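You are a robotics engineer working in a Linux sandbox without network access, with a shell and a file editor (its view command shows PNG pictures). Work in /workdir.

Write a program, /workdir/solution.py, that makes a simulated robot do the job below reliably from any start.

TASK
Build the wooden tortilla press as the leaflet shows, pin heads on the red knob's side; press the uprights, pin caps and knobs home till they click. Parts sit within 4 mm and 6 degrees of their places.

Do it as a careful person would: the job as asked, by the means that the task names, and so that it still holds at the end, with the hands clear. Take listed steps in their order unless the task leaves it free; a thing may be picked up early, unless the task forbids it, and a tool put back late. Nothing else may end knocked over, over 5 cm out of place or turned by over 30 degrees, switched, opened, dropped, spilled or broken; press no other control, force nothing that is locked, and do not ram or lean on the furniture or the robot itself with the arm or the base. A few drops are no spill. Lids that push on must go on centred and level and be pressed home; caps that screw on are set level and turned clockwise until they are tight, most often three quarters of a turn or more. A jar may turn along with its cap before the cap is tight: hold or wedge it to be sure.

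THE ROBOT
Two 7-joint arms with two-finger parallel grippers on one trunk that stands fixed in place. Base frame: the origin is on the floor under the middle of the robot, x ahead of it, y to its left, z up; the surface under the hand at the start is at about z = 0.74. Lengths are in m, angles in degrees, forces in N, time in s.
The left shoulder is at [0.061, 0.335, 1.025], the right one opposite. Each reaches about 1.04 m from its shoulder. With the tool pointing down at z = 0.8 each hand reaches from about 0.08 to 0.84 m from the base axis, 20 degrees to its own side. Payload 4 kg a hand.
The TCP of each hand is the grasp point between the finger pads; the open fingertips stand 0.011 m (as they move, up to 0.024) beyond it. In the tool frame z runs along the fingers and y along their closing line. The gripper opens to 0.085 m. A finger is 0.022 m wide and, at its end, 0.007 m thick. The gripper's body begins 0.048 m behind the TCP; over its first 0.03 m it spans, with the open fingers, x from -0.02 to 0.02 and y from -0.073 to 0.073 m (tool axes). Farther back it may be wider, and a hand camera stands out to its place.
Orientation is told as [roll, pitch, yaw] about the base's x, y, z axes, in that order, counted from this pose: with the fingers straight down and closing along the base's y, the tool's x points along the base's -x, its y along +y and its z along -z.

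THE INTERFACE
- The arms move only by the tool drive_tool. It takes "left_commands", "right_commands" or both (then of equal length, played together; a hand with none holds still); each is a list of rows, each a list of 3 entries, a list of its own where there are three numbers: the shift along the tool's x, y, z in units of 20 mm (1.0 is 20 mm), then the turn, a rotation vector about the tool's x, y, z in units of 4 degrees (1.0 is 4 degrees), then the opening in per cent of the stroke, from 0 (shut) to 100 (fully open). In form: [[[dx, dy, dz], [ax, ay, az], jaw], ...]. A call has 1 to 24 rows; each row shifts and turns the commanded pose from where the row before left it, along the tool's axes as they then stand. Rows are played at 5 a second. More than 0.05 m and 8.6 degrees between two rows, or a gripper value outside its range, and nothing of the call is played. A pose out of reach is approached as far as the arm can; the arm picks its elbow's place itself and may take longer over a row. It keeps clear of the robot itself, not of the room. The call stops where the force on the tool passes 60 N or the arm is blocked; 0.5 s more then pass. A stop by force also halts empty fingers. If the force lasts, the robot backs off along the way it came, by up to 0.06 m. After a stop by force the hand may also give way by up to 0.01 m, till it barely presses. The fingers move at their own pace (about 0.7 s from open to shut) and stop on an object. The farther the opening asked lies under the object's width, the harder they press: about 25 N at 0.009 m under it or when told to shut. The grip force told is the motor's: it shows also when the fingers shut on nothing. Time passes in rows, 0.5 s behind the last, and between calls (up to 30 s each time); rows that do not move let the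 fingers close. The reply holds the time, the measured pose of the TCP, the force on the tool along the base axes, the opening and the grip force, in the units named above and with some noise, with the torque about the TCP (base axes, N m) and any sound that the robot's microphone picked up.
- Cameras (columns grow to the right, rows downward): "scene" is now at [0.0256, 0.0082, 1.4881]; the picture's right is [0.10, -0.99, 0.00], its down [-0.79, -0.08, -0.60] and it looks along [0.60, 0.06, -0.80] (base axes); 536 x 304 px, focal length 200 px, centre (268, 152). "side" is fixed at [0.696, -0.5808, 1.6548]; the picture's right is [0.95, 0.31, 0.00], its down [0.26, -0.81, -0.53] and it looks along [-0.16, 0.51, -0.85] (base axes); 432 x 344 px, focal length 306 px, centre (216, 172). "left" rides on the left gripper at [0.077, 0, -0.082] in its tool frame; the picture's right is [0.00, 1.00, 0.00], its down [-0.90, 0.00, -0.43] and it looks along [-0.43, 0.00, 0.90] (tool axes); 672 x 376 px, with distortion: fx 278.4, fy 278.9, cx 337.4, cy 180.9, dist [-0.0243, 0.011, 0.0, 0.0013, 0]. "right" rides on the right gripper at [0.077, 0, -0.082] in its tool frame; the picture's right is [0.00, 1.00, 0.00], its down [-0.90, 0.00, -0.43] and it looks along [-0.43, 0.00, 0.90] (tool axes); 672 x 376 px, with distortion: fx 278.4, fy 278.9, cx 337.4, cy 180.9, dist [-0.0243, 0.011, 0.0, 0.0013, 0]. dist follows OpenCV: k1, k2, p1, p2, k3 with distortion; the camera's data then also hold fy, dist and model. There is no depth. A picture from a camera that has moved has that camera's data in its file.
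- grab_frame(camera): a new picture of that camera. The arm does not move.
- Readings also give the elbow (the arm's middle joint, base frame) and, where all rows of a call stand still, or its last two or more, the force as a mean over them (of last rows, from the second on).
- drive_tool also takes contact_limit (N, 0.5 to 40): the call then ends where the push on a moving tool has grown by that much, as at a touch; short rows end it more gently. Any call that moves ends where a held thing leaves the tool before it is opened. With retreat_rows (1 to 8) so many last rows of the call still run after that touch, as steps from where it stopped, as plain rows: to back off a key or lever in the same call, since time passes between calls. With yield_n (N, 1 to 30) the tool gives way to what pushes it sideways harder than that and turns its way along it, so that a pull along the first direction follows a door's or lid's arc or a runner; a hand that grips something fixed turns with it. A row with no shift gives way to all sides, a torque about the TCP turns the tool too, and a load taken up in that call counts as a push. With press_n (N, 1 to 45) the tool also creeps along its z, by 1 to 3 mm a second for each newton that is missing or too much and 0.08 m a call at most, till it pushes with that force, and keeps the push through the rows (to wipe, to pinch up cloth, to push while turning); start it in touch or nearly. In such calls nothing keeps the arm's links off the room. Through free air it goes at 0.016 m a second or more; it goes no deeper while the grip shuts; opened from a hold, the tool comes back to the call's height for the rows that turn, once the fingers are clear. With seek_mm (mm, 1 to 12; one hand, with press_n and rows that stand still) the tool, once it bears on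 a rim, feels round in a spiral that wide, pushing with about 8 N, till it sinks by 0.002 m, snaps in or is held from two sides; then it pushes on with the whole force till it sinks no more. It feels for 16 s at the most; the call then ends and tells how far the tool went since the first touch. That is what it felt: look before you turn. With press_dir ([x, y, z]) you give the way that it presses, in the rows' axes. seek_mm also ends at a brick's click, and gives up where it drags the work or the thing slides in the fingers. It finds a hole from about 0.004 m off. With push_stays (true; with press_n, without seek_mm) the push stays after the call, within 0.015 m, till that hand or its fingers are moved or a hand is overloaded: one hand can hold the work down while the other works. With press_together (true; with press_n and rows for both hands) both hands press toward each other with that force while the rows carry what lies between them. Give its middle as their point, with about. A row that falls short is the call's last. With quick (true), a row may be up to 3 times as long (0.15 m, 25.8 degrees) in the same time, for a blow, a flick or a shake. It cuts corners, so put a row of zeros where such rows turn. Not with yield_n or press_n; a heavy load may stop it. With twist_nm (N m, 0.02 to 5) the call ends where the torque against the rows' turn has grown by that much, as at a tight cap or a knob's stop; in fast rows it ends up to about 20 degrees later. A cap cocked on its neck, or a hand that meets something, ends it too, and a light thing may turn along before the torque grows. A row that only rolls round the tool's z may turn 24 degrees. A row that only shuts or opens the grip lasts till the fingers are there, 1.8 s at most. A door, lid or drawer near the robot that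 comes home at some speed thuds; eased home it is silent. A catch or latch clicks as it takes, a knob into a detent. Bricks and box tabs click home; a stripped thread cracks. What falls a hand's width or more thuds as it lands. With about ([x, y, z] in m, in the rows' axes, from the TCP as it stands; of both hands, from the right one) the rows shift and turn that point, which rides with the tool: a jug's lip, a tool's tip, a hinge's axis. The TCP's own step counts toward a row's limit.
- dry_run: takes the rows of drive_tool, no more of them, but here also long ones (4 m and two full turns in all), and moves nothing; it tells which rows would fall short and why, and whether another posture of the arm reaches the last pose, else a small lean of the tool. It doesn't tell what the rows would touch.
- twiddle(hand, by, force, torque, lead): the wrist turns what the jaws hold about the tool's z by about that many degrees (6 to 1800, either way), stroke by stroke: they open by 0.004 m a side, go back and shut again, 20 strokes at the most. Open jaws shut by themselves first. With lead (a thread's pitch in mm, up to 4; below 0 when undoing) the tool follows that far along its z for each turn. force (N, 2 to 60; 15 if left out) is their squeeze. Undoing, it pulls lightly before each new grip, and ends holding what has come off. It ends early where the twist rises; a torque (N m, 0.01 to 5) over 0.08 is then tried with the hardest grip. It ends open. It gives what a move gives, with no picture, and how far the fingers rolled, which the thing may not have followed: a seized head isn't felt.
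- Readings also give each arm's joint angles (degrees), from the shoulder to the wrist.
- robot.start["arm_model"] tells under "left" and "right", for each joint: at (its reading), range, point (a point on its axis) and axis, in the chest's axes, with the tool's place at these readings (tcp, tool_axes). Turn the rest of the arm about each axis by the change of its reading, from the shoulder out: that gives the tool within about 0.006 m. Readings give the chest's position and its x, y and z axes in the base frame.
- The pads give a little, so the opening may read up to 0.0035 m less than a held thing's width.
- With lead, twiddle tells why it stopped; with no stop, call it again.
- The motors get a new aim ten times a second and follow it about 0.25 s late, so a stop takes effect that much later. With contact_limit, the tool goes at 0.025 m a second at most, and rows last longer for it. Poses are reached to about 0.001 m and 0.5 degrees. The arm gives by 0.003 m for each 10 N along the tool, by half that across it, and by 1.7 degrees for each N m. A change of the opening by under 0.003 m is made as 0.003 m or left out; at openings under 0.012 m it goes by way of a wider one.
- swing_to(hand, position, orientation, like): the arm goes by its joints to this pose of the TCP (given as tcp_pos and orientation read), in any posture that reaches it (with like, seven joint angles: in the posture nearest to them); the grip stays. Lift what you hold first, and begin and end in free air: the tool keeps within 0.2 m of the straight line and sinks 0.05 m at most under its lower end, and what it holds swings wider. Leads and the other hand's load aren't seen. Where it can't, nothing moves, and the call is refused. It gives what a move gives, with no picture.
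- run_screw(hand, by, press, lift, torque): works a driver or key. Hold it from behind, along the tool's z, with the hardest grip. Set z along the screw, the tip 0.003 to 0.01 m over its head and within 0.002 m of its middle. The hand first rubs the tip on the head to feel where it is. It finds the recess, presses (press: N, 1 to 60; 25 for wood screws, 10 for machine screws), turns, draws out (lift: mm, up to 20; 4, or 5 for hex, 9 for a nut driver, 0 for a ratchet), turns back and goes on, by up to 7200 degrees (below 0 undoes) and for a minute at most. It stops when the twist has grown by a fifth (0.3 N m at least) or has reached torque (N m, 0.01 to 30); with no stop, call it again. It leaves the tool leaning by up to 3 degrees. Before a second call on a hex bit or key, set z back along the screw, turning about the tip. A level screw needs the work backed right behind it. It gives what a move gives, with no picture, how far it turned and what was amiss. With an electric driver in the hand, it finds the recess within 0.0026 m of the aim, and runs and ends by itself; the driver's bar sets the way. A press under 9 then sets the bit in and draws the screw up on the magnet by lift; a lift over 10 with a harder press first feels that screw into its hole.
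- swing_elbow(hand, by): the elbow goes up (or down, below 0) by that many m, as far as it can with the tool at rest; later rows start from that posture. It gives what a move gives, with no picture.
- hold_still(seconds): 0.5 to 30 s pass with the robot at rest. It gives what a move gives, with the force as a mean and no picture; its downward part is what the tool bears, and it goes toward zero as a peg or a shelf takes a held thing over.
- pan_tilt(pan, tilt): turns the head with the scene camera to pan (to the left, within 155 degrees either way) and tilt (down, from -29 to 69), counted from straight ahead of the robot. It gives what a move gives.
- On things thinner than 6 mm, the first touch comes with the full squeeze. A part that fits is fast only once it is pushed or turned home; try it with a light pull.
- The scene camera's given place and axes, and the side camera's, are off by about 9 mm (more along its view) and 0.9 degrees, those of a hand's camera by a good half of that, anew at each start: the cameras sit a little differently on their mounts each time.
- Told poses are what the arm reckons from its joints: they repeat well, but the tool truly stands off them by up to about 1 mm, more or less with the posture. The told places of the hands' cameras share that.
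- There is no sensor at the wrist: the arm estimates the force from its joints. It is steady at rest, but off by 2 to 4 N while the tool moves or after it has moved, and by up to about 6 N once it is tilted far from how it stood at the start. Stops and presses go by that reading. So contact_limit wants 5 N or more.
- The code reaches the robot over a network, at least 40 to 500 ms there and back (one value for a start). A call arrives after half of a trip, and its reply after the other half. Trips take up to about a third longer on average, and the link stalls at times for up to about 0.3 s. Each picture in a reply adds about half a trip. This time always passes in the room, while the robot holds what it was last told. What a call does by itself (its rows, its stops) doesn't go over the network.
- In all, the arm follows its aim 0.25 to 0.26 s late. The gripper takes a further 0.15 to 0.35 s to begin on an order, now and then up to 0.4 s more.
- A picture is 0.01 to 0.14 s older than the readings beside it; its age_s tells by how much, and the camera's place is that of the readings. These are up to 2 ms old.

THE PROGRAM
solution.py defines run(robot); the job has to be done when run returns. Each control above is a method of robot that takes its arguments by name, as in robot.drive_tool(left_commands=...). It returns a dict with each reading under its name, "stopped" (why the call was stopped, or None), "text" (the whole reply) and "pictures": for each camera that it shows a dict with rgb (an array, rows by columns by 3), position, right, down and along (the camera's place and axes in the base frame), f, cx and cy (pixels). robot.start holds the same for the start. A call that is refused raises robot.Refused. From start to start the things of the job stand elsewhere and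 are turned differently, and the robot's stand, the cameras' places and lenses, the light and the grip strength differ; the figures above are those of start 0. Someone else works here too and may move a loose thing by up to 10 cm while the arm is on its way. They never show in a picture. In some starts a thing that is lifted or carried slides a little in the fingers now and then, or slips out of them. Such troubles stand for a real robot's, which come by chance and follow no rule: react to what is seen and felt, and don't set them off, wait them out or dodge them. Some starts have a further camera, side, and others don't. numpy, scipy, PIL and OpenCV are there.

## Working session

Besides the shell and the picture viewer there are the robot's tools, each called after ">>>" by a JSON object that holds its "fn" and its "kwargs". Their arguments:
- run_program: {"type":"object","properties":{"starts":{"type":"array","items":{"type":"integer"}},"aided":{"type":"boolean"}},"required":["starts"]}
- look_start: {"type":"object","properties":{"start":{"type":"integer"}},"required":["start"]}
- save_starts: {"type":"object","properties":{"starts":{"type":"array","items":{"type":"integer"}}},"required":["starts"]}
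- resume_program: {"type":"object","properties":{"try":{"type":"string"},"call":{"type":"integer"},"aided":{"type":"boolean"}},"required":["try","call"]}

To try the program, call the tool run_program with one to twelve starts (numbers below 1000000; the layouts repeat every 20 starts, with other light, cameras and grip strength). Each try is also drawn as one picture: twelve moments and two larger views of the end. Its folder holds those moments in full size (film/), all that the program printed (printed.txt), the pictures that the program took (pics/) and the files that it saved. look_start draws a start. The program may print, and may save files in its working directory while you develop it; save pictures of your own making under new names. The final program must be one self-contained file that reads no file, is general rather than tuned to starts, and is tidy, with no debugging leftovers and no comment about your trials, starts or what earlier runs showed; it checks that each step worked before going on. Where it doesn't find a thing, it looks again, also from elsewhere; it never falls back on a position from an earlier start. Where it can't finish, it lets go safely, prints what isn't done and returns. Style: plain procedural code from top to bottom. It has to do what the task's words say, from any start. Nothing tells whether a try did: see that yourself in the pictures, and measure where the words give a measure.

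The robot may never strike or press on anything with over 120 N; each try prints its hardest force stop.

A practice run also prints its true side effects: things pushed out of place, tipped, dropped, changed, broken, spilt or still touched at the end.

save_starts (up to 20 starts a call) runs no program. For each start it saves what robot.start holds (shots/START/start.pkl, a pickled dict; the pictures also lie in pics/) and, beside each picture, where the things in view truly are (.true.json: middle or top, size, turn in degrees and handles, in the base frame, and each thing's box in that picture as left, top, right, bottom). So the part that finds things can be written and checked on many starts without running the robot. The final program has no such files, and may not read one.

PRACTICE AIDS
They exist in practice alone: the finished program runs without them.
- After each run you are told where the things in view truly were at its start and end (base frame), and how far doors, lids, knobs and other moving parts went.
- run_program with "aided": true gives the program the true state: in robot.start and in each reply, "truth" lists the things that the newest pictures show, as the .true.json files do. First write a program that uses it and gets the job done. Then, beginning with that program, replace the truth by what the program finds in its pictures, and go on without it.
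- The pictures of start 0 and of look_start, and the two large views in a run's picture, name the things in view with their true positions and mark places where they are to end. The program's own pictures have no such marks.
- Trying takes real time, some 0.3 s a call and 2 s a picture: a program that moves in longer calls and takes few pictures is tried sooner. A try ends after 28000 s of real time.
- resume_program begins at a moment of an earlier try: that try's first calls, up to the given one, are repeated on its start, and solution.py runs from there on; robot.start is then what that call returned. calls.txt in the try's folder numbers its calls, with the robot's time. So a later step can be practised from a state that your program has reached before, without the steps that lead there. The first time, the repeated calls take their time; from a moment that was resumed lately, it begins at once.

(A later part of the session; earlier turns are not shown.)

```bash
cd /workdir; cat p5_a_plan.py p5_b_see.py
```

```text
# ---------------------------------------------------------------- choosing grasps

LEANS = (0, 15, 30, 38, 45, 52, 60, 75, 90)
HOVER = 0.05
LAYOVER = 1.0   # the cost of laying a part down to take it anew
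PICK_ROOM = ((0.007, 0.0), (0.004, 0.4), (0.0025, 0.9))     # room beside each finger, and its cost
RELEASE_ROOM = ((0.004, 0.0), (0.002, 0.3))


def pinches(width, centre, across, leans, floors=((),), price=0.0):
    """Grasps in the part's frame. The pads meet the centre, the tool comes down the part's z and leans
    about the closing line. The fingertips are lifted clear of each set of floors: (normal, level)."""
    grasps = []
    for lean in leans:
        along = turn(across, lean)[:3, :3] @ -EZ
        for planes in floors:
            tip, lifted = np.array(centre) + 0.009 * along, 0.0
            for normal, level in planes:
                lift = max(0.0, level + 0.0018 + 0.011 * abs(np.cross(across, along) @ normal) - tip @ normal)
                tip, lifted = tip + lift * normal, lifted + lift
            for closing in (across, -across):
                pose = frame(np.column_stack([np.cross(closing, along), closing, along]), tip - tip_reach(width) * along)
                if not any(np.allclose(pose, grasp["pose"]) for grasp in grasps):
                    grasps.append({"pose": pose, "width": width, "price": price + 30 * lifted})
    return grasps


def upright_grasps(levels):
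    shoulder, face, edge = (EZ, 0), (EX, -0.009), (-EY, -0.018)
    grasps = []
    for z, price in levels:
        grasps += pinches(0.036, (0, 0, z), EY, LEANS + (110, 130), ((shoulder,), (shoulder, face)), price)
        grasps += pinches(0.018, (0, 0, z + 0.005), EX, LEANS + (110,), ((shoulder,), (shoulder, edge)), price)
    return grasps


def round_grasps(width, z, top, floor):
    side = (EX, -width / 2)
    return (pinches(width, (0, 0, z), EY, LEANS, (floor, floor + (side,)))
            + pinches(width, (0, 0, z), EY, (110, 135) if floor else (105,), ((side, (-EZ, -top)),)))


def beam_grasps(centre, floor, hole_side, price=0.0):
    """Grasps across a bar along y; those that turn the camera towards the part's hole cost less."""
    grasps = pinches(0.024, centre, EX, (-30, -15, 0, 15, 30), (((EZ, floor),),), price)
    for grasp in grasps:
        grasp["price"] += 0.8 * (grasp["pose"][1, 0] * hole_side < 0) + 0.5 * abs(grasp["pose"][1, 2])
    return grasps


GRASPS = {
    "base": [grasp for x, y in ((CHEEK_X, SLOT_Y), (POST_X, -SLOT_Y)) for grasp in pinches(2 * x - 0.0126, (0, y, 0.005), EX, (0,))],
    "cheek": upright_grasps([(0.014, 0)]),
    "post": upright_grasps([(0.035, 0), (0.054, 0.1), (0.014, 0.3)]),
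    "plate": beam_grasps((0, 0.022, 0.034), 0.021, 1),
    "lever": [grasp for y, price in ((0.075, 0), (0.12, 0.3), (0.17, 0.8)) for grasp in beam_grasps((0, y, 0), -0.011, -1, price)],
    "long pin": round_grasps(0.022, 0.006, PIN_HEAD, ()),
    "short pin": round_grasps(0.022, 0.006, PIN_HEAD, ()),
    "cap": round_grasps(0.022, 0.008, CAP_HEIGHT, ((EZ, 0.001),)),
    "red knob": round_grasps(0.028, 0.020, 0.0275, ((EZ, 0),)),
    "green knob": round_grasps(0.0416, 0.024, 0.0355, ((EZ, 0),)),
}


def twins(name):
    """The turns that leave the part looking the same."""
    count = 24 if kind(name) in ROUND else 2 if kind(name) in ("cheek", "post") else 1
    return np.array([turn(EZ, 360 * k / count) for k in range(count)])


def rate(hand, stops, widths, rooms, maps):
    """What it costs the hand to be at each column of tool poses in turn, and the opening to use there."""
    level = (np.abs(stops[0][:, 2, 1]) < 0.3) | (len(stops) > 1)     # fingers that come straight down must close level
    costs, openings = np.where((stops[0][:, 2, 2] < -0.1) & level, 0.0, np.inf), widths.copy()
    for poses in stops + [shift(0, 0, HOVER) @ stops[0]]:
        alive = np.flatnonzero(np.isfinite(costs))
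        if len(alive):
            angles, prices = postures(hand, poses[alive])
            costs[alive] = np.maximum(costs[alive], (prices + 0.05 * np.abs(angles - joints(hand)).sum(-1)).min(1))
    for width in np.unique(widths):
        alive = np.flatnonzero(np.isfinite(costs) & (widths == width))
        shut = np.max([crowding(maps, poses[alive], width) for poses in stops], axis=0)
        costs[alive[np.isinf(shut)]] = np.inf
        alive, shut = alive[np.isfinite(shut)], shut[np.isfinite(shut)]
        spread = np.array([np.maximum(shut, crowding(maps, stops[-1][alive], width + 2 * room)) + price for room, price in rooms])
        costs[alive] += spread.min(0)
        openings[alive] += 2 * np.array(rooms)[spread.argmin(0), 0]
    return costs, openings


def holds(hand, name, grasps, courses, rooms, maps):
    """For each grasp, its best tool poses along the part's course: cost, tool poses and opening.
    A course is a list of the part's poses; there is one for each grasp."""
    turns, offsets = twins(name), np.array([grasp["pose"] for grasp in grasps])
    stops = [(stop[:, None] @ turns @ offsets[:, None]).reshape(-1, 4, 4) for stop in np.swapaxes(courses, 0, 1)]
    costs, openings = rate(hand, stops, np.repeat([grasp["width"] for grasp in grasps], len(turns)), rooms, maps)
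    best = costs.reshape(len(grasps), -1).argmin(1) + len(turns) * np.arange(len(grasps))
    return costs[best], np.swapaxes(stops, 0, 1)[best], openings[best]


def at_rest(hand, name, grasps, pose, rooms, maps):
    return holds(hand, name, grasps, np.array([[pose]] * len(grasps)), rooms, maps)


def travel(name):
    """How far the part moves along its z from the first touch till it is home."""
    return PIN_SHAFT.get(name, {"cheek": TENON, "post": TENON, "plate": 0.034, "lever": 0.031, "cap": 0.013}.get(kind(name), PEG_HEIGHT))


def course(name, grasp, goal):
    """Where the part waits before its place, and how far in the fingers can take it."""
    lowest = carry(grasp["pose"], hand_cloud(grasp["width"])[0])[:, 2].min()
    short = max(0.0, 0.004 - lowest) if abs(goal[2, 2]) < 0.5 else 0.0
    return [goal @ shift(0, 0, travel(name) + 0.005), goal @ shift(0, 0, short)]


def at_goal(hand, name, grasps, goal, maps):
    return holds(hand, name, grasps, np.array([course(name, grasp, goal) for grasp in grasps]), RELEASE_ROOM, maps)


def pokes(hand, face, maps, most=90, by=(0, 0, 0)):
    """Poses in which the shut fingertips touch the face's origin to push along its -z, best first, and their costs.
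    The tool leans by so many degrees at most, and has room to move sideways by the given shift."""
    poses, prices, tip = [], [], tip_reach(0.0)
    for lean in [lean for lean in (0, 20, 30, 45, 60, 75, 90) if lean <= most]:
        for side in (1, -1):
            touch = np.array([side * 0.011 * (lean > 0), 0, tip - 0.005 * (lean == 90)])
            for roll in range(0, 360, 15):
                poses.append(face @ turn(EZ, roll) @ turn(EY, 180 - side * lean) @ frame(at=-touch))
                prices.append(0.004 * lean)
    poses = np.array(poses)
    stops = [frame(at=face[:3, 2] * out + share * np.array(by)) @ poses for out, share in ((0.015, 0), (0.004, 0.5), (0.004, 1), (0.004, 0))]
    costs = rate(hand, stops, np.zeros(len(poses)), ((0, 0),), maps)[0] + prices
    order = np.argsort(costs)[:np.isfinite(costs).sum()]
    return poses[order], costs[order]


def open_spots(name, maps, count=7):
    """Level places with much room about them, well inside the table and within both arms' reach."""
    top = cv2.resize(maps[0], None, fx=0.3, fy=0.3, interpolation=cv2.INTER_NEAREST)
    spots = MAP_CORNER + CELL / 0.3 * np.indices(top.shape).transpose(1, 2, 0)
    on_table = np.zeros(top.shape, np.uint8)
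    cv2.fillConvexPoly(on_table, ((TABLE["outline"][:, :2] - MAP_CORNER) / CELL * 0.3)[:, ::-1].astype(np.int32), 1)
    radius = np.linalg.norm(shape(name)["size"][:2] if name in ("plate", "lever") else shape(name)["size"]) / 2 + 0.008
    found = []
    for level in [TABLE["z"]] + [PARTS[n][2, 3] for n in ("block", "board") if n in PARTS]:
        flat = cv2.distanceTransform(on_table * (np.abs(top - level) < 0.002), cv2.DIST_L2, 5) * CELL / 0.3
        free = cv2.distanceTransform(on_table * (top < level + 0.008), cv2.DIST_L2, 5) * CELL / 0.3
        away = np.linalg.norm((spots - (0.5, 0.0)) * (1, 0.7), axis=2)
        found.append((np.where(flat > radius, np.minimum(free, 0.12) + np.minimum(flat, radius + 0.02) - 0.3 * away, -9), level))
    places = []
    for _ in range(count):
        score, level = max(found, key=lambda f: f[0].max())
        spot = spots[np.unravel_index(score.argmax(), score.shape)]
        if score.max() > -9:
            places.append(np.append(spot, level))
        for score, _ in found:
            score[np.linalg.norm(spots - spot, axis=2) < 0.08] = -9
    return places


def layovers(name, maps):
    """Poses in which the part may be laid down, to be taken anew."""
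    part, poses = shape(name), []
    rests = RESTING.get(kind(name), [np.eye(4)])[:2]
    for spot in open_spots(name, maps):
        for rest in rests:
            under = -((part["corners"] - part["middle"]) @ rest[2, :3]).min()
            for yaw in [0] if kind(name) in ROUND and rest[2, 2] > 0.99 else range(0, 360, 30):
                poses.append(frame(at=spot + under * EZ) @ turn(EZ, yaw) @ rest @ frame(at=-part["middle"]))
    return poses


def plan(name, goal, extra):
    """The cheapest way to get the part to its goal: cost, hand, grasp, its tool pose and opening, and the pose
    at which to lay the part down first, if any. Extra holds a further cost for each hand that might place it."""
    maps, grasps = ground(name), GRASPS[kind(name)]
    prices = np.array([grasp["price"] for grasp in grasps])
    picks = {hand: at_rest(hand, name, grasps, PARTS[name], PICK_ROOM, maps) for hand in HANDS}
    starts = {hand: picks[hand][0] + prices for hand in HANDS}
    ends = {hand: at_goal(hand, name, grasps, goal, maps)[0] + prices + extra[hand] for hand in HANDS}

    def option(hand, costs, layover=None):
        k = costs.argmin()
        return {"cost": costs[k], "pick": min(s.min() for s in starts.values()), "name": name, "hand": hand, "grasp": grasps[k], "tool": picks[hand][1][k, 0],
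                "opening": picks[hand][2][k], "layover": layover}

    def resting_costs(hand, costs, pose, rooms):
        """The costs, with that of having each grasp at the pose added."""
        usable = np.flatnonzero(np.isfinite(costs))
        total = np.full(len(grasps), np.inf)
        if len(usable):
            total[usable] = costs[usable] + at_rest(hand, name, [grasps[k] for k in usable], pose, rooms, maps)[0]
        return total

    best = min((option(hand, picks[hand][0] + ends[hand]) for hand in HANDS), key=lambda o: o["cost"])
    least = LAYOVER + min(costs.min() for costs in starts.values()) + min(costs.min() for costs in ends.values())
    for pose in layovers(name, maps) if least + 0.5 < best["cost"] else ():
        onward = min(resting_costs(hand, ends[hand], pose, PICK_ROOM[:2]).min() for hand in HANDS)
        for hand in HANDS if LAYOVER + onward < best["cost"] else ():
            costs = resting_costs(hand, starts[hand], pose, RELEASE_ROOM) + LAYOVER + onward
            best = min(best, option(hand, costs, pose), key=lambda o: o["cost"])
        if best["cost"] < least + 0.5:
            break
    return best


def clear_slides(name, shifts):
    """Those of the shifts along which the part can slide over the table without meeting anything."""
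    top, part = heights({n: pose for n, pose in PARTS.items() if n not in with_riders(name, PARTS[name])}), shape(name)
    inner = part["middle"] + (part_cloud(name) - part["middle"]) * (1 - 0.003 / part["size"])
    cloud, outline = carry(PARTS[name], inner), np.float32(TABLE["outline"][:, :2])
    edge = np.linalg.norm(part["size"]) / 2
    return [by for by in shifts
            if headroom(top, np.array([frame(at=by * s + 0.002 * EZ) for s in np.linspace(0.1, 1, 12)]), cloud).min() > 0
            and cv2.pointPolygonTest(outline, tuple((cloud.mean(0) + by)[:2]), True) > edge]


def best_slide(name):
    """The cost and the shift of the best slide that takes the part to where it can be grasped."""
    maps, grasps, best = ground(name), GRASPS[kind(name)], (np.inf, None)
    prices = np.array([grasp["price"] for grasp in grasps])
    for length in (0.025, 0.045, 0.07, 0.10, 0.14, 0.19):
        for by in clear_slides(name, [np.append(way, 0) for way in circle(length)]) if 12 * length < best[0] else ():
            cost = 12 * length + min((at_rest(hand, name, grasps, moved(PARTS[name], by), PICK_ROOM[:1], maps)[0] + prices).min()
                                     for hand in HANDS)
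            best = min(best, (cost, by), key=lambda b: b[0])
    return best


# ---------------------------------------------------------------- keeping track of things

SURVEY = {"left": ((0.55, 0.40), (0.64, 0.14), (0.45, 0.22)), "right": ((0.46, -0.08), (0.66, -0.14), (0.54, -0.36))}
OVERHEAD = frame(np.array([[0, -1, 0], [-1, 0, 0], [0, 0, -1.0]]).T)
WHOLE_TABLE = np.array([SEARCH_CORNER, SEARCH_CORNER + SEARCH_SIZE])
SMALL_PARTS = (["cheek 1", "cheek 2", "post 1", "post 2"], ["long pin", "short pin"], ["cap 1", "cap 2"],
               ["red knob"], ["green knob"])
SEEN = 0.45     # the least quality of a fit that is believed
ON_TABLE = freedom((0.003, 0.003, 0.0003), (0, 0, 4))
ON_BASE = freedom((0.003, 0.003, 0.0007), (0, 0, 1.5))
FINE = freedom((0.001, 0.001, 0.0005), (0, 0, 0.3))
SEATED = freedom((0.002, 0.002, 0.001), (0.3, 0.3, 1.5))


def middle_of(name):
    return carry(PARTS[name], shape(name)["middle"])


def steadied(name, pose):
    """The pose of a loose part, set exactly level and on what it lies on, where it nearly is so."""
    up = np.abs(pose[2, :3]).argmax()
    if name in BUILT or name in ("lever", "leaflet") or abs(pose[2, up]) < 0.997 or (kind(name) in ROUND and up != 2):
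        return pose
    middle = carry(pose, shape(name)["middle"])
    pose = twisted(pose, np.append(np.zeros(3), np.cross(pose[:3, up] / pose[2, up], EZ)), middle)
    others = {n: p for n, p in PARTS.items() if name not in FLOORED and n != name and middle_of(n)[2] < middle[2]}
    sink = carry(pose, shape(name)["corners"])[:, 2].min() - height_at(heights(others), middle)
    return moved(pose, -sink * EZ) if abs(sink) < 0.004 else pose


def note(name, pose):
    PARTS.update(with_riders(name, pose))
    if name in BUILT:
        BUILT[name] = inv(PARTS["base"]) @ pose


def confirm(name, views, starts=None, free=None, least=SEEN):
    """Corrects the part's pose from the views; tells whether it is there at all."""
    quality, pose = refit(name, views, world(), starts or [PARTS[name]], free)
    dbg("confirm", name, quality, (np.array(apart(PARTS[name], pose)) * (1000, 1)).round(1))
    if quality > least:
        note(name, pose if free is not None else steadied(name, pose))
    return quality > least


def stand_back(hand):
    """Parks an empty hand; a full one waits where it took its load."""
    if hand in HELD:
        go(hand, [NOW[hand + " lifted"]])
    else:
        park(hand)


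def survey(offset):
    """Pictures of the whole table from above."""
    views = []
    for hand in [hand for hand in HANDS if hand not in HELD]:
        stand_back(OTHER[hand])
        set_jaws(hand, STROKE)
        for x, y in SURVEY[hand] + SURVEY[OTHER[hand]] * (OTHER[hand] in HELD):
            if go(hand, [shift(x + offset, y - offset, TABLE["z"] + 0.41) @ OVERHEAD @ inv(MOUNT[hand])]):
                views.append(snap(hand))
    return views


def collect(names, views, zone, least, **options):
    """Finds as many of the named parts as the views show well enough."""
    names = [name for name in names if name not in world()]
    while names:
        quality, name, pose = search(names, views, world(), zone, **options)
        if quality < least:
            break
        dbg("found", name, quality)
        note(name, steadied(name, pose))
        names.remove(name)
        if name in ("base", "block", "lever"):
            confirm(name, views, look_alikes(name, pose), least=least)


def work_zone():
    """The table without the end where other people's things lie."""
    zone = WHOLE_TABLE.copy()
    if "board" in PARTS:
        zone[1, 1] = PARTS["board"][1, 3] + 0.22
    return zone


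def find_large(views):
    for name in ("base", "block"):
        collect([name], views, WHOLE_TABLE, 0.15, reaches=(10, 8, 6, 4, 3, 2), count=2)
    need("base" in PARTS, "the base isn't found")


def find_rest(views):
    collect(["leaflet"], views, PARTS["base"][:2, 3] + np.array([(0.2, -0.25), (0.5, 0.25)]), 0.5, count=1)
    for name in ("board", "plate", "lever"):
        collect([name], views, work_zone(), 0.25, count=3)
    for names in SMALL_PARTS:
        collect(names, views, work_zone(), 0.35)


def calibrate(views):
    """Corrects the cameras' seats on the hands together with the poses of the base and the block."""
    names = [name for name in ("base", "block") if name in PARTS]
    for reaches in [(10, 8, 6, 5, 4, 3)] * 2 + [(3, 2, 2, 1.5, 1.5, 1.5)]:
        groups = [([name], freedom((0.004, 0.004, 0), (0, 0, 1))) for name in names]
        PARTS.update(fit(views, PARTS, groups, reaches, freedom((0.004,) * 3, (0.6,) * 3))[0])


def get_bearings(offset):
    """Surveys the table, calibrates both cameras on the base and finds every part."""
    views = survey(offset)
    PARTS.clear()
    find_table(views)
    find_large(views)
    calibrate(views)
    find_rest(views)
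    near = []
    for hand in HANDS[::-1]:
        park(OTHER[hand])
        side = ARM[hand]["side"]
        for x, y in ((0.8, 0), (0.1, -0.8 * side), (-0.3, 0.2 * side), (0.4, 0.6 * side)):
            near += filter(None, [look(hand, middle_of("base"), 0.25, unit(np.array([x, y, -1.0])))])
    calibrate(views + near)
    for name in [name for name in PARTS if name not in ("base", "block")]:
        del PARTS[name]
    for name in list(PARTS):
        confirm(name, views + near, look_alikes(name, PARTS[name]))
    find_rest(views)
    need(all(refit("base", [view], PARTS, [PARTS["base"]], freedom((0.001,) * 3, (0, 0, 0.3)))[0] > SEEN for view in near),
         "the base isn't where it was")


def take_stock(offset):
    """Looks over the whole table again, and searches for all that isn't where it was."""
    views = survey(offset)
    were = dict(PARTS)
    if "base" in PARTS and not confirm("base", views, least=0.6):
        for name in with_riders("base", PARTS["base"]):
            del PARTS[name]
    for name in [name for name in PARTS if name not in ("base", "leaflet") and name not in BUILT]:
        if not confirm(name, views, least=0.4 if name == "board" else 0.55):
            del PARTS[name]
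    find_large(views)
    for name in [name for name in BUILT if name not in HOME]:
        if not confirm(name, views, [PARTS[name], were.get(name, PARTS[name])], SEATED, 0.35):
            del PARTS[name], BUILT[name]
    find_rest(views)
```

```bash
cd /workdir; sed -n 1,290p p5_c_task.py
```

```text
# ---------------------------------------------------------------- taking, laying down and sliding

ARM_GIVE = 0.0005     # m for each N
MOST_TROUBLES = 9     # in a row


def actual_grasp(hand):
    return {"pose": inv(HELD[hand][1]), "width": NOW[hand + " width"], "price": 0.0}


def holds_on(hand):
    return abs(gap(hand) - NOW[hand + " width"] + 0.001) < 0.005


def bounds(view, name, pose):
    pixels = project(view, carry(pose, shape(name)["corners"]))[0]
    return np.array([pixels.min(0), pixels.max(0)])


def check_grip(hand, view):
    """Finds out from the picture how the part sits in the fingers now; tells whether it is seen there."""
    (name, grip), here = HELD[hand], view["tools"][hand]
    need(holds_on(hand), f"the {name} has slipped out of the fingers")
    quality, pose = refit(name, [view], world(), [here @ grip], freedom((0.001, 0.0003, 0.001), (0.3, 1.5, 0.3), here[:3, :3]))
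    dbg("grip", name, quality, *grip_change(here, grip, pose))
    if quality < 0.55:
        starts = [here @ shift(x, 0, z) @ turn(EY, angle) @ grip
                  for x, z in [(0, 0)] + list(circle(0.006, 6)) for angle in (-12, 0, 12)]
        better, slid = refit(name, [view], world(), starts, freedom((0.003, 0.0003, 0.003), (1, 6, 1), here[:3, :3]))
        dbg("grip again", name, better, *grip_change(here, grip, slid), np.abs(bounds(view, name, slid) - bounds(view, name, pose)).max())
        if better > max(SEEN, quality + 0.15) and np.abs(bounds(view, name, slid) - bounds(view, name, pose)).max() > 3:
            quality, pose = better, slid
    if quality > 0.25:
        HELD[hand] = name, inv(here) @ pose
    return quality > 0.25


def sight(hand, name=None, free=ON_TABLE):
    """Takes a picture, and corrects from it the poses of what the hand holds and of the named part."""
    view = snap(hand)
    need(hand not in HELD or check_grip(hand, view), "the part isn't seen in the fingers")
    need(name is None or confirm(name, [view], free=free), f"the {name} isn't where it was")
    dbg("sight", view["id"], truth_of(name), truth_of(HELD.get(hand, [None])[0]))
    return view


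def feel(hand, goal, limit=7):
    """Moves gently to the goal or to the first touch; tells how far short it stopped."""
    slide(hand, goal, 0.005, contact_limit=limit)
    return apart(tool(hand), goal)[0]


def rise(hand, by=HOVER):
    slide(hand, within_reach(hand, moved(tool(hand), by * EZ), 0, 0.73), 0.02)


def close_on(choice, onward=()):
    """Brings the hand down around the part and shuts it; returns the tool's pose in the part's frame."""
    name, hand = choice["name"], choice["hand"]
    dbg("take", name, hand, "cost", choice["cost"], "lean", lean_of(choice["grasp"]["pose"]), lean_of(choice["tool"]), "open", choice["opening"], choice.get("layover") is not None)
    offset = inv(PARTS[name]) @ choice["tool"]
    park(OTHER[hand])
    need(go(hand, [moved(choice["tool"], HOVER * EZ), choice["tool"], *onward]), f"the {hand} arm can't get to the {name}")
    set_jaws(hand, choice["opening"])
    sight(hand, name)
    goal = PARTS[name] @ offset
    settle(hand, moved(goal, 0.035 * EZ))
    need(feel(hand, goal) < 0.0025, f"the fingers met something beside the {name}")
    settle(hand, goal)
    set_jaws(hand, 0)
    NOW[hand + " width"] = choice["grasp"]["width"]
    dbg("shut", gap(hand), NOW[hand + "_gripper_force"], F(hand))
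    need(holds_on(hand), f"the fingers missed the {name}")
    return offset


def take(choice):
    name, hand = choice["name"], choice["hand"]
    HELD[hand] = name, inv(close_on(choice))
    del PARTS[name]
    rise(hand)
    NOW[hand + " lifted"] = tool(hand)
    sight(hand)


def release(hand, opening, back=(0, 0, 0)):
    """Opens the fingers, draws them back by the shift and takes them up; returns the part's name."""
    name, grip = HELD.pop(hand)
    note(name, tool(hand) @ grip)
    set_jaws(hand, opening)
    if np.any(back):
        slide(hand, moved(tool(hand), back), 0.01)
    rise(hand)
    return name


def lay_down(hand, poses):
    """Lays the held part down in the first of the poses that the hand can manage."""
    park(OTHER[hand])
    name, maps = load(hand), ground(load(hand))
    for pose in poses:
        (cost,), ((goal,),), (opening,) = at_rest(hand, name, [actual_grasp(hand)], pose, RELEASE_ROOM, maps)
        resting = goal @ HELD[hand][1]
        if np.isfinite(cost) and go(hand, [moved(goal, 0.025 * EZ), goal], maps):
            check_grip(hand, snap(hand))
            feel(hand, moved(resting @ inv(HELD[hand][1]), -0.0005 * EZ), 5)
            release(hand, opening)
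            note(name, resting)
            sight(hand, name)
            return
    need(False, f"there is no place to lay the {name} down")


def push_direction(hand, direction):
    return list(tool(hand)[:3, :3].T @ direction)


def reach_for(name, face, most, by=(0, 0, 0), hands=HANDS):
    """Takes the shut fingertips of one of the hands over a face of the part.
    Returns the hand and its pose on the face, in the part's frame."""
    maps = ground()
    options = [(cost, hand, pose) for hand in hands for pose, cost in zip(*pokes(hand, face, maps, most, by))]
    for _, hand, pose in sorted(options, key=lambda o: o[0])[:24:2]:
        if OTHER[hand] in hands:
            park(OTHER[hand])
        near = moved(pose, 0.015 * face[:3, 2])
        if go(hand, [moved(near, 0.03 * EZ), near, moved(pose, by)], maps):
            set_jaws(hand, 0)
            dbg("poke", name, hand, lean_of(pose), _)
            return hand, inv(PARTS[name]) @ pose
    need(False, f"no hand can get to the {name}")


def top_of(name):
    return frame(at=np.append(middle_of(name)[:2], carry(PARTS[name], shape(name)["corners"])[:, 2].max()))


def touch_top(name, most, by=(0, 0, 0)):
    """Sets the shut fingertips of a hand on top of the part; returns the hand."""
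    hand, offset = reach_for(name, top_of(name), most, by)
    sight(hand, name)
    slide(hand, moved(PARTS[name] @ offset, 0.01 * EZ))
    need(feel(hand, moved(PARTS[name] @ offset, -0.005 * EZ), 5) < 0.01, f"the fingers met something above the {name}")
    return hand


def follow_up(hand, name, by):
    """Lifts the hand from a part that it slid, and looks where the part is now."""
    rise(hand, 0.07)
    set_jaws(hand, STROKE)
    note(name, moved(PARTS[name], by))
    starts = [moved(PARTS[name], -share * by) for share in (0, 0.1, 0.2, 0.35)]
    need(confirm(name, [snap(hand)], starts, ON_TABLE, 0.6), f"the {name} didn't slide as it should")


def drag(name, by):
    """Slides a light part over the table, with the shut fingertips pressed on its top."""
    dbg("drag", name, by)
    hand = touch_top(name, 45, by)
    press = {"press_n": 8, "press_dir": push_direction(hand, -EZ)}
    drive(hand, [], rest=3, **press)
    slide(hand, moved(tool(hand), by), 0.005, **press)
    follow_up(hand, name, by)


def draw_base_near():
    """If the base's far end is hard to reach, pulls the base nearer by a pair of its mortises or by an upright."""
    far = carry(PARTS["base"], shape("base")["corners"])[:, 0].max()
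    ways = [np.array([-x, y, 0]) for x in np.arange(far - 0.67, 0.025, -0.015) for y in (0, 0.012, -0.012, 0.03, -0.03)]
    ways = clear_slides("base", ways) if far > 0.72 and not HELD else []
    choices = []
    for name in ["base"] + [name for name in HOME if kind(name) in ("cheek", "post")] if ways else ():
        grasps, maps = GRASPS[kind(name)], ground(name)
        for hand in HANDS:
            costs, stops, openings = at_rest(hand, name, grasps, PARTS[name], ((0.0018, 0),) if name == "base" else PICK_ROOM, maps)
            k = costs.argmin()
            choices.append({"cost": costs[k], "name": name, "hand": hand, "grasp": grasps[k], "tool": stops[k, 0], "opening": openings[k]})
    choice = min(choices, key=lambda c: c["cost"], default={"cost": np.inf})
    if np.isfinite(choice["cost"]):
        hand = choice["hand"]
        close_on(choice, [moved(choice["tool"], ways[0])])
        start = tool(hand)
        slide(hand, moved(start, ways[0]), 0.005, contact_limit=30)
        by = (tool(hand) - start)[:3, 3] * (1, 1, 0)
        dbg("pulled", ways[0], by, F(hand))
        set_jaws(hand, choice["opening"])
        follow_up(hand, "base", by)


def fetch(part, goal, extra):
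    """Gets a part of this kind into a hand, gripped so that it can go to its goal."""
    for _ in range(5):
        names = [name for name in PARTS if kind(name) == part and name not in BUILT]
        need(names, f"no {part} is found")
        choice = min((plan(name, goal, extra) for name in names), key=lambda o: o["cost"])
        if choice["pick"] > 2.5:
            (cost, by), name = min(((best_slide(name), name) for name in names), key=lambda s: s[0][0])
            if cost + 2 < choice["pick"]:
                drag(name, by)
                continue
        need(np.isfinite(choice["cost"]), f"no {part} can be grasped")
        take(choice)
        if choice["layover"] is None:
            return
        lay_down(choice["hand"], [choice["layover"]] + layovers(choice["name"], ground(choice["name"])))
    need(False, f"no good grip on a {part} is found")


# ---------------------------------------------------------------- the steps of the leaflet

def step(part, seat, host="base"):
    return {"part": part, "seat": seat, "host": host}


PIN_STEPS = {"long pin": step("long pin", shift(CHEEK_X + 0.009, SLOT_Y, CHEEK_HOLE) @ turn(EY, 90)),
             "short pin": step("short pin", shift(POST_X + 0.009, -SLOT_Y, POST_HOLE) @ turn(EY, 90))}


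def pair(part, x, y):
    """The steps for two uprights, the farther one first."""
    return [step(part, shift(side * x, y, 0)) for side in sorted((1, -1), key=lambda s: -s * PARTS["base"][0, 0])]


def leaflet_steps():
    return (pair("cheek", CHEEK_X, SLOT_Y)
            + [step("plate", np.eye(4)),
               PIN_STEPS["long pin"],
               step("cap", shift(0, 0, -2 * CHEEK_X - 0.018) @ turn(EY, 180), "long pin"),
               step("red knob", frame(at=PLATE_PEG), "plate")]
            + pair("post", POST_X, -SLOT_Y)
            + [step("lever", shift(0, -SLOT_Y, POST_HOLE)),
               PIN_STEPS["short pin"],
               step("cap", shift(0, 0, -2 * POST_X - 0.018) @ turn(EY, 180), "short pin"),
               step("green knob", frame(at=LEVER_PEG), "lever")])


def goal_of(job):
    return PARTS[job["host"]] @ job["seat"]


def bring(job):
    """Takes the held part over its place. Returns the hand, and notes in the job the part's turn about its axis,
    how far short of home the fingers must stop, and their opening for letting go."""
    hand, = HELD
    park(OTHER[hand])
    name, maps = load(hand), ground(load(hand))
    (cost,), ((waiting, inmost),), (opening,) = at_goal(hand, name, [actual_grasp(hand)], goal_of(job), maps)
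    dbg("bring", name, cost, opening, lean_of(waiting))
    need(np.isfinite(cost), f"the {name} can't go to its place in this grip")
    off = inv(goal_of(job)) @ inmost @ HELD[hand][1]
    job.update(spin=frame(off[:3, :3]), short=off[2, 3], opening=opening)
    hover = moved(waiting, 0.025 * EZ)
    vantages = [hover]
    if name == "plate":     # it hides the base from straight above
        vantages = [moved(hover, PARTS["base"][:3, :3] @ (x, 0.015, 0)) for x in (0.1, -0.1)]
        vantages = [moved(pose, EZ * max(0, 0.02 - headroom(maps[-1], pose[None] @ HELD[hand][1], part_cloud(name))[0]))
                    for pose in sorted(vantages, key=lambda pose: np.linalg.norm(pose[:3, 3] - ARM[hand]["shoulder"]))]
    need(any(go(hand, [pose, hover, waiting, inmost], maps) for pose in vantages),
         f"the {hand} arm can't get to the place of the {name}")
    return hand


def tool_for(hand, job, out):
    """The tool's pose when the held part stands so far out from its place."""
    return goal_of(job) @ shift(0, 0, out) @ job["spin"] @ inv(HELD[hand][1])


def line_up(hand, job):
    """Sets the held part just before its place, by two pictures of both."""
    out = travel(load(hand))
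    sight(hand, "base", ON_BASE)
    settle(hand, moved(tool_for(hand, job, out + 0.005), 0.02 * EZ))
    settle(hand, tool_for(hand, job, out + 0.005))
    view = sight(hand)
    need(confirm("base", [view], free=FINE, least=0.4), "the base isn't where it was")
    if job["host"] in ("plate", "lever"):
        confirm(job["host"], [view], free=freedom((0.001, 0.0003, 0.0003), (0, 0, 0.3), PARTS["base"][:3, :3]))
    settle(hand, tool_for(hand, job, out + 0.003))


def short_of_home(name, job):
    """How far the part stands out from its place, how far it is off to the side, and by how many degrees it is askew."""
    off = inv(goal_of(job)) @ world()[name]
    if name in ("plate", "lever"):
        hole = np.array([0, SLOT_Y, CHEEK_HOLE]) * (name == "plate")
        return off[2, 3], np.linalg.norm((carry(off, hole) - hole)[:2]), apart(off, np.eye(4))[1]
    return off[2, 3], np.linalg.norm(off[:2, 3]), np.degrees(np.arccos(min(off[2, 2], 1)))
```

```bash
cd /workdir; sed -n 290,560p p5_c_task.py; cat dbg.py; cat fake.py; cat build.sh par.sh lg.sh
```

```text
def press(hand, direction, push, **options):
    drive(hand, [], rest=8, press_n=push, press_dir=push_direction(hand, direction), **options)


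def get_in(hand, job):
    """Slides the held part into its place as far as the fingers may go, feeling for the hole where it catches."""
    name, inward = load(hand), -goal_of(job)[:3, 2]
    for search_too in (False, True, True):
        feel(hand, tool_for(hand, job, job["short"] - 0.001))
        dbg("felt", rel(job, hand), F(hand))
        need(holds_on(hand), f"the {name} has slipped out of the fingers")
        if short_of_home(name, job)[0] < job["short"] + 0.004:
            return
        press(hand, inward, 10, **({"seek_mm": 4} if search_too else {}))
        dbg("pressed", rel(job, hand), F(hand))
    if short_of_home(name, job)[0] > job["short"] + 0.004:
        slide(hand, moved(tool(hand), -inward * max(0.0, travel(name) + 0.005 - short_of_home(name, job)[0])), 0.01)
        need(False, f"the {name} doesn't go into its place")


def leave(hand, job):
    """Lets go of the part in its place, and looks how it sits there; returns its name."""
    outward = goal_of(job)[:3, 2]
    name = release(hand, job["opening"], outward * min(travel(load(hand)) + 0.005 - job["short"], 0.03) * (outward[2] < 0.5))
    BUILT[name] = inv(PARTS["base"]) @ PARTS[name]
    look_over(hand, name, job)
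    return name


def seated(name, job, out=0.0):
    """The part's pose when it is true to its place, but stands so far out."""
    off = inv(goal_of(job)) @ PARTS[name]
    yaw = np.degrees(np.arctan2(off[1, 0], off[0, 0]))
    return goal_of(job) @ shift(0, 0, out) @ turn(EZ, yaw if kind(name) in ROUND else 180 * round(yaw / 180))


def look_over(hand, name, job):
    """Finds out from a picture how the part sits in its place."""
    set_jaws(hand, STROKE)
    left_at = PARTS[name]
    note(name, seated(name, job, max(short_of_home(name, job)[0], 0) * (name not in ("plate", "lever"))))
    view = sight(hand, "base", ON_BASE)
    free = freedom((0.002, 0.002, 0.0003 if name in ("plate", "lever") else 0.002), (0.3, 0.3, 1.5), PARTS[name][:3, :3])
    need(confirm(name, [view], [PARTS[name], left_at], free), f"the {name} isn't in its place")
    dbg("sits", name, rel(job, None, name), truth_of(name))


def plug(job, name):
    """An upright or a knob: set in its place and pressed till it clicks."""
    NOW["clicked"] = False
    if name is None:
        hand = bring(job)
        line_up(hand, job)
        get_in(hand, job)
        press(hand, -EZ, 36)
        dbg("pressed home", rel(job, hand), F(hand))
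        name = leave(hand, job)
    if not NOW["clicked"]:
        hand = touch_top(name, 30)
        press(hand, -EZ, 44)
        rise(hand)
        note(name, seated(name, job))
        look_over(hand, name, job)
    return name


def lay_in(job, name):
    """The plate or the lever: laid between its uprights, with its hole in line with theirs."""
    if name is None:
        hand = bring(job)
        line_up(hand, job)
        get_in(hand, job)
        name = leave(hand, job)
    return name


def end_face(name):
    """The outer end of a pin's head or of a cap."""
    return PARTS[name] @ shift(0, 0, shape(name)["corners"][:, 2].max())


def push_end(name, job, hands=HANDS):
    """Pushes a pin or a cap gently towards home with the shut fingertips, and stays there; returns the hand."""
    hand, offset = reach_for(name, end_face(name), 90, hands=hands)
    sight(hand, "base", ON_BASE)
    slide(hand, moved(PARTS[name] @ shift(0, 0, 0.015) @ offset, 0.01 * EZ))
    settle(hand, PARTS[name] @ shift(0, 0, 0.006) @ offset)
    feel(hand, seated(name, job, -0.001) @ offset)
    note(name, seated(name, job, (inv(goal_of(job)) @ tool(hand) @ inv(offset))[2, 3]))
    dbg("pushed", rel(job, None, name), F(hand))
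    return hand


def leave_end(hand, name):
    slide(hand, moved(tool(hand), 0.01 * PARTS[name][:3, 2]))
    rise(hand)


def run_through(job, name):
    """A pin: led through the holes, then pushed up to its head."""
    if name is None:
        hand = bring(job)
        line_up(hand, job)
        get_in(hand, job)
        name = leave(hand, job)
    hand = push_end(name, job)
    leave_end(hand, name)
    look_over(hand, name, job)
    return name


def shift_both(shifts):
    count = int(max(np.linalg.norm(by) for by in shifts.values()) / 0.002) + 2
    act("drive_tool", **{hand + "_commands": [[list(tool(hand)[:3, :3].T @ by / count / 0.02), [0, 0, 0], jaw(hand)]] * count
                         + still_rows(hand, 2) for hand, by in shifts.items()})


def squeeze(hand, inward):
    """Presses both hands towards each other, ever harder, till a click is heard; then eases them off together."""
    resting = {h: force(h) for h in HANDS}
    sunk = {h: np.zeros(3) for h in HANDS}
    for push in (14, 22, 29, 36, 42, 46, 46):
        shifts = {h: ARM_GIVE * (force(h) - resting[h] + push * inward * (1 if h == hand else -1)) for h in HANDS}
        shift_both(shifts)
        sunk = {h: sunk[h] + shifts[h] for h in HANDS}
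        dbg("squeeze", push, *[(F(h), (sunk[h] * 1000).round(1), tool(h)[:3, 3]) for h in HANDS])
        if NOW["clicked"] or NOW["stopped"]:
            break
    shift_both({h: -sunk[h] for h in HANDS})
    dbg("eased", *[(F(h), tool(h)[:3, 3]) for h in HANDS])


def cap_pin(job, name):
    """A cap: pushed on the pin's end till it clicks, while the other hand backs the pin's head."""
    NOW["clicked"], host = False, job["host"]
    if name is None:
        hand = bring(job)
        push_end(host, PIN_STEPS[host], [OTHER[hand]])
        line_up(hand, job)
        get_in(hand, job)
        squeeze(hand, -goal_of(job)[:3, 2])
        leave_end(OTHER[hand], host)
        name = leave(hand, job)
    if not NOW["clicked"]:
        hand = OTHER[push_end(host, PIN_STEPS[host])]
        push_end(name, job, [hand])
        squeeze(hand, -goal_of(job)[:3, 2])
        leave_end(OTHER[hand], host)
        leave_end(hand, name)
        look_over(hand, name, job)
    return name


METHODS = {"cheek": plug, "post": plug, "red knob": plug, "green knob": plug, "plate": lay_in, "lever": lay_in,
           "long pin": run_through, "short pin": run_through, "cap": cap_pin}


def occupant(job):
    """The part that already stands in the step's place, home or not."""
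    for name in [name for name in PARTS if kind(name) == job["part"] and name not in HOME]:
        out, aside, askew = short_of_home(name, job)
        if name in ("plate", "lever"):
            if abs(out) < 0.003 and aside < 0.0018 and askew < 2:
                return name
        elif -0.003 < out < travel(name) - 0.004 and aside < 0.004 and askew < 8:
            return name
    return None


def put_aside(hand):
    lay_down(hand, layovers(load(hand), ground(load(hand))))


def carry_out(job):
    need(job["host"] in PARTS, f"the {job['host']} isn't found")
    for hand in [hand for hand in HELD if kind(load(hand)) != job["part"] or occupant(job)]:
        put_aside(hand)
    draw_base_near()
    name = occupant(job)
    for other in [other for other in BUILT if other not in HOME]:
        del BUILT[other]
    if name is not None:
        BUILT[name] = inv(PARTS["base"]) @ PARTS[name]
    elif not HELD:
        extra = dict.fromkeys(HANDS, 0.0)
        for hand in HANDS if job["part"] == "cap" else ():
            crossed = ARM[hand]["side"] * goal_of(job)[1, 2] < -0.4
            extra[hand] = min(pokes(OTHER[hand], end_face(job["host"]), ground())[1], default=np.inf) + 10 * crossed
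        fetch(job["part"], goal_of(job), extra)
    name = METHODS[job["part"]](job, name)
    need(occupant(job) == name and short_of_home(name, job)[0] < 0.003, f"the {name} isn't fully in its place")
    if name not in ("plate", "lever"):
        note(name, seated(name, job))
    HOME.append(name)


# ---------------------------------------------------------------- the whole job

def clear_hands():
    """Lifts both hands from the work; fingers that hold no known part open first."""
    for hand in HANDS:
        if hand in HELD and not holds_on(hand):
            del HELD[hand]
        if tool(hand)[2, 3] < TABLE["z"] + 0.16:
            if hand not in HELD and gap(hand) > 0.004 and NOW[hand + "_gripper_force"] > 5:
                set_jaws(hand, gap(hand) + 0.008)
            rise(hand, 0.03 if hand in HELD else 0.07)


def recover(troubles):
    """Makes ready for a new attempt after so many troubles in a row. A part that nothing holds in its place yet is doubted."""
    if HOME and HOME[-1] in ("plate", "lever", *PIN_SHAFT) and len(BUILT) == len(HOME):
        HOME.pop()
    clear_hands()
    take_stock(0.03 * (troubles % 3 - 1))
    for hand in list(HELD) if troubles % 3 == 0 else ():
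        put_aside(hand)


def stand_down():
    """Lays down what the hands still hold, and takes them away from the work."""
    clear_hands()
    for hand in list(HELD):
        put_aside(hand)
    for hand in HANDS:
        park(hand)


def run(robot):
    NOW.update(robot.start, robot=robot)
    load_arms(robot.start)
    steps, furthest, troubles, shaken = [], 0, 0, False
    dbg(dev_start(robot, steps))
    while len(HOME) < max(len(steps), 1) and troubles < MOST_TROUBLES:
        try:
            if not steps:
                get_bearings(0.03 * ((troubles + 1) % 3 - 1))
                steps = leaflet_steps()
            elif shaken:
                recover(troubles)
            dbg("STEP", len(HOME), steps[len(HOME)]["part"])
            checkpoint("step", steps=steps)
            carry_out(steps[len(HOME)])
            shaken = False
        except (RuntimeError, robot.Refused) as trouble:
            print("Trouble:", trouble)
            dbg("TROUBLE", trouble)
            troubles, shaken = troubles + 1, True
        if len(HOME) > furthest:
            furthest, troubles = len(HOME), 0
    try:
        stand_down()
    except (RuntimeError, robot.Refused) as trouble:
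        print("Trouble:", trouble)
    left = [job["part"] for job in steps[len(HOME):]] if steps else ["everything"]
    print("Not done: " + ", ".join(left) if left else "The press is built.")


import pickle as _pk, time as _time
_snap0, _act0 = snap, act
_LOGF = open("log.txt", "a")
np.set_printoptions(precision=4, suppress=True, linewidth=200)
_LOG = {"n": 0, "calls": 0, "tag": ""}
def dbg(*a):
    print("[%d %.0fs/%.0f]" % (_LOG["calls"], NOW.get("clock", 0), _time.process_time()), *[np.round(x, 4) if isinstance(x, (np.ndarray, float)) else x for x in a], file=_LOGF, flush=True)
def act(control, **arguments):
    _LOG["calls"] += 1
    try:
        r = _act0(control, **arguments)
    except Exception as e:
        dbg("REFUSED", control, str(e)[:200]); raise
    extra = [l for l in r["text"].split("\n") if not l.startswith(("left_", "right_", "clock", "chest", "head pan", "stops so far", "left joints", "right joints", "truth"))]
    if control != "grab_frame" and (extra or control == "swing_to"): dbg("  ", control, {k: v for k, v in arguments.items() if "commands" not in k and k not in ("like", "position", "orientation", "press_dir")}, extra)
    return r
_dry0 = passes_dry_run
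def passes_dry_run(hand, path):
    _LOG["calls"] += 1
    ok = _dry0(hand, path)
    if not ok: dbg("dry run failed", hand, path[-1][:3, 3])
    return ok
def snap(hand):
    v = _snap0(hand)
    pic = dict(NOW["pictures"][hand]); pic["rgb"] = cv2.imencode(".png", np.asarray(pic["rgb"]))[1]
    _pk.dump(dict(pic=pic, hand=hand, r={k: x for k, x in NOW.items() if k not in ("pictures", "robot", "text", "arm_model")}, parts=dict(PARTS), held=dict(HELD), built=dict(BUILT), mount=dict(MOUNT), table=dict(TABLE), call=_LOG["calls"]),
             open("v%03d_%s%s.pkl" % (_LOG["n"], hand, _LOG["tag"]), "wb"))
    v["id"] = _LOG["n"]; _LOG["n"] += 1
    return v
_NAMES={'tortilla press base':'base','press plate':'plate','press lever':'lever','hinge cheek':'cheek','lever post':'post','long pin':'long pin','short pin':'short pin','pin cap':'cap','small red knob':'red knob','large green knob':'green knob','socket block':'block','parts board':'board','leaflet':'leaflet'}
def truth_poses(things):
    P={}
    for t in things:
        if t['name'] not in _NAMES: continue
        k=_NAMES[t['name']]; n=k
        if k in('cheek','post','cap'): n=k+(' 2' if k+' 1' in P else ' 1')
        R=turn(EZ,t['yaw'])
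        if k in('cheek','post') and t['tilt']>45: R=R@turn(EY,90)
        P[n]=frame(at=t['centre'])@R@frame(at=-MODELS[k]['middle'])
    return P

def truth_err(tag=""):
    if "truth" not in NOW: return
    out=[]
    for t in NOW["truth"]:
        k=_NAMES.get(t["name"])
        W=world(); c=[(np.linalg.norm(carry(W[n],shape(n)["middle"])-t["centre"]),n) for n in W if kind(n)==k]
        if c:
            n=min(c)[1]; out.append("%s %s"%(n,((carry(W[n],shape(n)["middle"])-t["centre"])*1000).round(1)))
    dbg("est-truth",tag,"; ".join(out))
def F(h): return np.round(NOW[h+"_force"],1)
def lean_of(p): return round(float(np.degrees(np.arccos(np.clip(-p[2,2],-1,1)))))
def grip_change(here,grip,pose):
    a=inv(here)@pose; d=a@inv(grip)
    return ((d[:3,3])*1000).round(1), np.degrees(rotvec(d[:3,:3])).round(1)
def truth_of(n):
    if n is None or "truth" not in NOW: return ""
    W=world(); m=carry(W[n],shape(n)["middle"])
    c=[t for t in NOW["truth"] if _NAMES.get(t["name"])==kind(n)]
    if not c: return n+" unseen"
    t=min(c,key=lambda t:np.linalg.norm(m-t["centre"]))
    return "%s err %s tilt %d/%d"%(n,((m-t["centre"])*1000).round(1),np.degrees(np.arccos(np.clip(W[n][2,2],-1,1))),t["tilt"])
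def checkpoint(tag,**more):
    _pk.dump(dict(HOME=HOME,PARTS=PARTS,HELD=HELD,BUILT=BUILT,TABLE=TABLE,MOUNT=MOUNT,GREEN=GREEN,ARM=ARM,NOW={k:v for k,v in NOW.items() if k.endswith((" jaw"," width"," lifted"))},calls=_LOG["calls"],n=_LOG["n"],more=more),open("ck%04d.pkl"%_LOG["calls"],"wb")); dbg("CHECKPOINT",tag)
def restore(robot):
    import base64; d=_pk.loads(base64.b64decode(_CK))
    NOW.update(robot.start,robot=robot)
    for k in "PARTS HELD BUILT TABLE MOUNT GREEN ARM NOW".split(): globals()[k].update(d[k])
    HOME.extend(d["HOME"])
    _LOG["calls"]=d["calls"]; _LOG["n"]=d["n"]; return d["more"]
def rel(job,hand,name=None):
    p=inv(goal_of(job))@world()[name or HELD[hand][0]]
    return "%s %s"%((p[:3,3]*1000).round(1),np.degrees(rotvec(p[:3,:3])).round(1) if kind(name or HELD[hand][0]) in("plate","lever") else np.degrees(p[:2,2]).round(1))
def dev_start(robot, steps):
    if "_CK" in globals(): steps += restore(robot)["steps"]
    return "start"
"""offline kinematic stand-in: tests the planning only"""
import sys,time,traceback
exec(open('dev.py').read())
VERB='-v' in sys.argv
class Refused(Exception): pass
class Fake:
    Refused=Refused
    def __init__(s,start):
        s.start=start; s.q={h:np.radians(start[h+'_joint angles']) for h in HANDS}; s.jaw={h:100. for h in HANDS}; s.t=0; s.calls=0; s.swings=0; s.loaded_swings=0; s.notes=[]; s.low=9
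        s.pose={h:s.fk(h) for h in HANDS}
    def fk(s,h):
        R,p,_,_=forward(h,s.q[h][None]); return frame(R[0],p[0])
    def reply(s):
        r={'stopped':None,'text':'','clock':s.t,'pictures':{}}
        for h in HANDS:
            P=s.pose[h]; r[h+'_tcp_pos']=list(P[:3,3]); r[h+'_orientation']=list(Rotation.from_matrix(P[:3,:3]@TOOL_DOWN).as_euler('xyz',degrees=True))
            r[h+'_joint angles']=list(np.degrees(s.q[h])); r[h+'_elbow']=list(forward(h,s.q[h][None])[3][0,3]); r[h+'_force']=[0,0,0]; r[h+'_gripper_force']=0
            r[h+'_finger_gap']=max(s.jaw[h]/100*STROKE, NOW.get(h+' width',0) if h in HELD or s.__dict__.get('grab')==h else 0)
        return r
    def drive_tool(s,left_commands=None,right_commands=None,**o):
        s.calls+=1
        for h,rows in (('left',left_commands),('right',right_commands)):
            if not rows: continue
            assert len(rows)<=24
            path=[]; P=s.pose[h]
            for d,a,j in rows:
                if np.linalg.norm(d)*.02>.05 or np.linalg.norm(a)*4>8.6: raise Refused('row too long')
                P=P@frame(Rotation.from_rotvec(np.radians(np.array(a)*4.)).as_matrix(),np.array(d)*.02); path.append(P); s.jaw[h]=j
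            tr=follow(h,s.q[h][None],np.array(path)[None])[0]
            lo,hi=ARM[h]['range'].T; ok=((tr>lo)&(tr<hi)).all(1)
            if not ok.all():
                s.notes.append('short %s in %s'%(h,[f.name for f in traceback.extract_stack()][-6:-3]))
                k=np.argmin(ok)
                if k: s.q[h]=tr[k-1]; s.pose[h]=path[k-1]
            else: s.q[h]=tr[-1]; s.pose[h]=P
            if any(np.linalg.norm(r[0])>0 for r in rows):
                st=[f.name for f in traceback.extract_stack()]
                if not any(n in st for n in ('feel','drag','shift_both','draw_base_near','leave_end')):
                    top=heights({n:p for n,p in world().items() if n!=load(h)}); g=s.reply()[h+'_finger_gap']
                    hr=headroom(top,np.array(path),np.vstack(hand_cloud(g))).min()
                    if hr<0: s.notes.append('hit %.0f %s in %s'%(hr*1000,h,st[-7:-3]))
        s.t+=len(left_commands or right_commands)*.2+.8
        r=s.reply()
        if o.get('press_n',0)>30 or (left_commands and right_commands): r['text']='heard: snap'
        return r
    def dry_run(s,**k): s.calls+=1; return {}
    def swing_to(s,hand,position,orientation,like):
        s.q[hand]=np.radians(like); s.pose[hand]=s.fk(hand); s.t+=6; s.calls+=1; s.swings+=1; s.loaded_swings+=hand in HELD; return s.reply()
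def dbg(*a):
    if VERB and a[0] not in('felt','shut','sits','pressed home','pushed','squeeze','eased','start') or a[0] in('TROUBLE','drag'): print('   ',*[np.round(x,3) if isinstance(x,(np.ndarray,float)) else x for x in a])
    if a[0]=='take': STAT.append('%s%s:%.1f%s'%(a[2][0],a[1].split()[0][:2] if 'knob' in a[1] or 'pin' in a[1] else a[1][:2],a[4],'L' if a[-1] else ''))
    if a[0]=='drag': STAT.append('DRAG')
def checkpoint(*a,**k): pass
def rel(*a): return ''
def F(h): return ''
def truth_of(n): return ''
def lean_of(p): return round(float(np.degrees(np.arccos(np.clip(-p[2,2],-1,1)))))
def dev_start(r,steps): return 'start'
def snap(hand): return {'id':0}
def confirm(*a,**k): return True
def check_grip(*a): return True
def holds_on(h): return True
_lo=look_over
def look_over(hand,name,job):
    _lo(hand,name,job)
    if kind(name)=='cap': note(name,seated(name,job))
def take_stock(o): survey(o)
def get_bearings(o):
    survey(o)
    for hand in HANDS[::-1]:
        park(OTHER[hand]); side=ARM[hand]['side']
        for x,y in ((0.8, 0), (0.1, -0.8 * side), (-0.3, 0.2 * side), (0.4, 0.6 * side)): look(hand, middle_of("base"), 0.25, unit(np.array([x, y, -1.0])))
MOST_TROUBLES=3
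def trial(s,change=None):
    global STAT
    STAT=[]; setup(s); HELD.clear(); BUILT.clear(); HOME.clear(); NOW.clear()
    if change: change()
    st=ld('shots/%d/start.pkl'%s); r=Fake(st); st={**st,**r.reply()}; r.start=st; t=time.time(); print('START',s,end=' ',flush=True)
    run(r); print('  t=%.0f cpu=%.0f calls=%d swings=%d/%d'%(r.t,time.time()-t,r.calls,r.swings,r.loaded_swings),' '.join(STAT),*sorted(set(r.notes)),sep=' | ',flush=True); return r
if __name__=='__main__':
    for s in [int(a) for a in sys.argv[1:] if a[0]!='-']: trial(s)
#!/bin/bash
# dev build: parts + dbg + given main [+ checkpoint file]
cat p1_geom.py p2_fit.py p3_find.py p4_arm.py p5_*.py dbg.py ${1:-main.py} > solution.py
if [ -n "$2" ]; then echo "_CK='$(base64 -w0 $2)'" >> solution.py; fi
python3 -c "import ast;ast.parse(open('solution.py').read())" && wc -l solution.py
#!/bin/bash
# par.sh script a b c ... : splits the arguments over two processes
export OMP_NUM_THREADS=1 OPENBLAS_NUM_THREADS=1 OPENCV_FOR_THREADS_NUM=1
s=$1; shift; A=(); B=(); i=0; for x in "$@"; do if (( i++ % 2 == 0 )); then A+=($x); else B+=($x); fi; done
python3 $s "${A[@]}" > o1.txt 2>&1 & python3 $s "${B[@]}" > o2.txt 2>&1; wait; cat o1.txt o2.txt
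#!/bin/bash
# lg.sh run [from-call] [width] [all] : condensed log
awk -v f=${2:-0} '{c=substr($1,2)+0; if (c>=f) print}' runs/$1/log.txt | grep -v -E "^\S+ \S+ found|CHECKPOINT" | sed -E 's/\["stopped in row ([0-9]+) \((\w+) hand\): the force on the tool changed by as much as was asked[^"]*"/[touch \1/; s/drive_tool //; s/array//g; s/  +/ /g; s/\[ /[/g' | awk -v all=${4:-0} 'all==1 || !(($3=="confirm" || $3=="grip") && match($0,/ 0\.[6-9][0-9]* \[/)) && $3!="sight" && $3!="shut" && $3!="swing_to" && $3!="eased"' | cut -c1-${3:-220}
```

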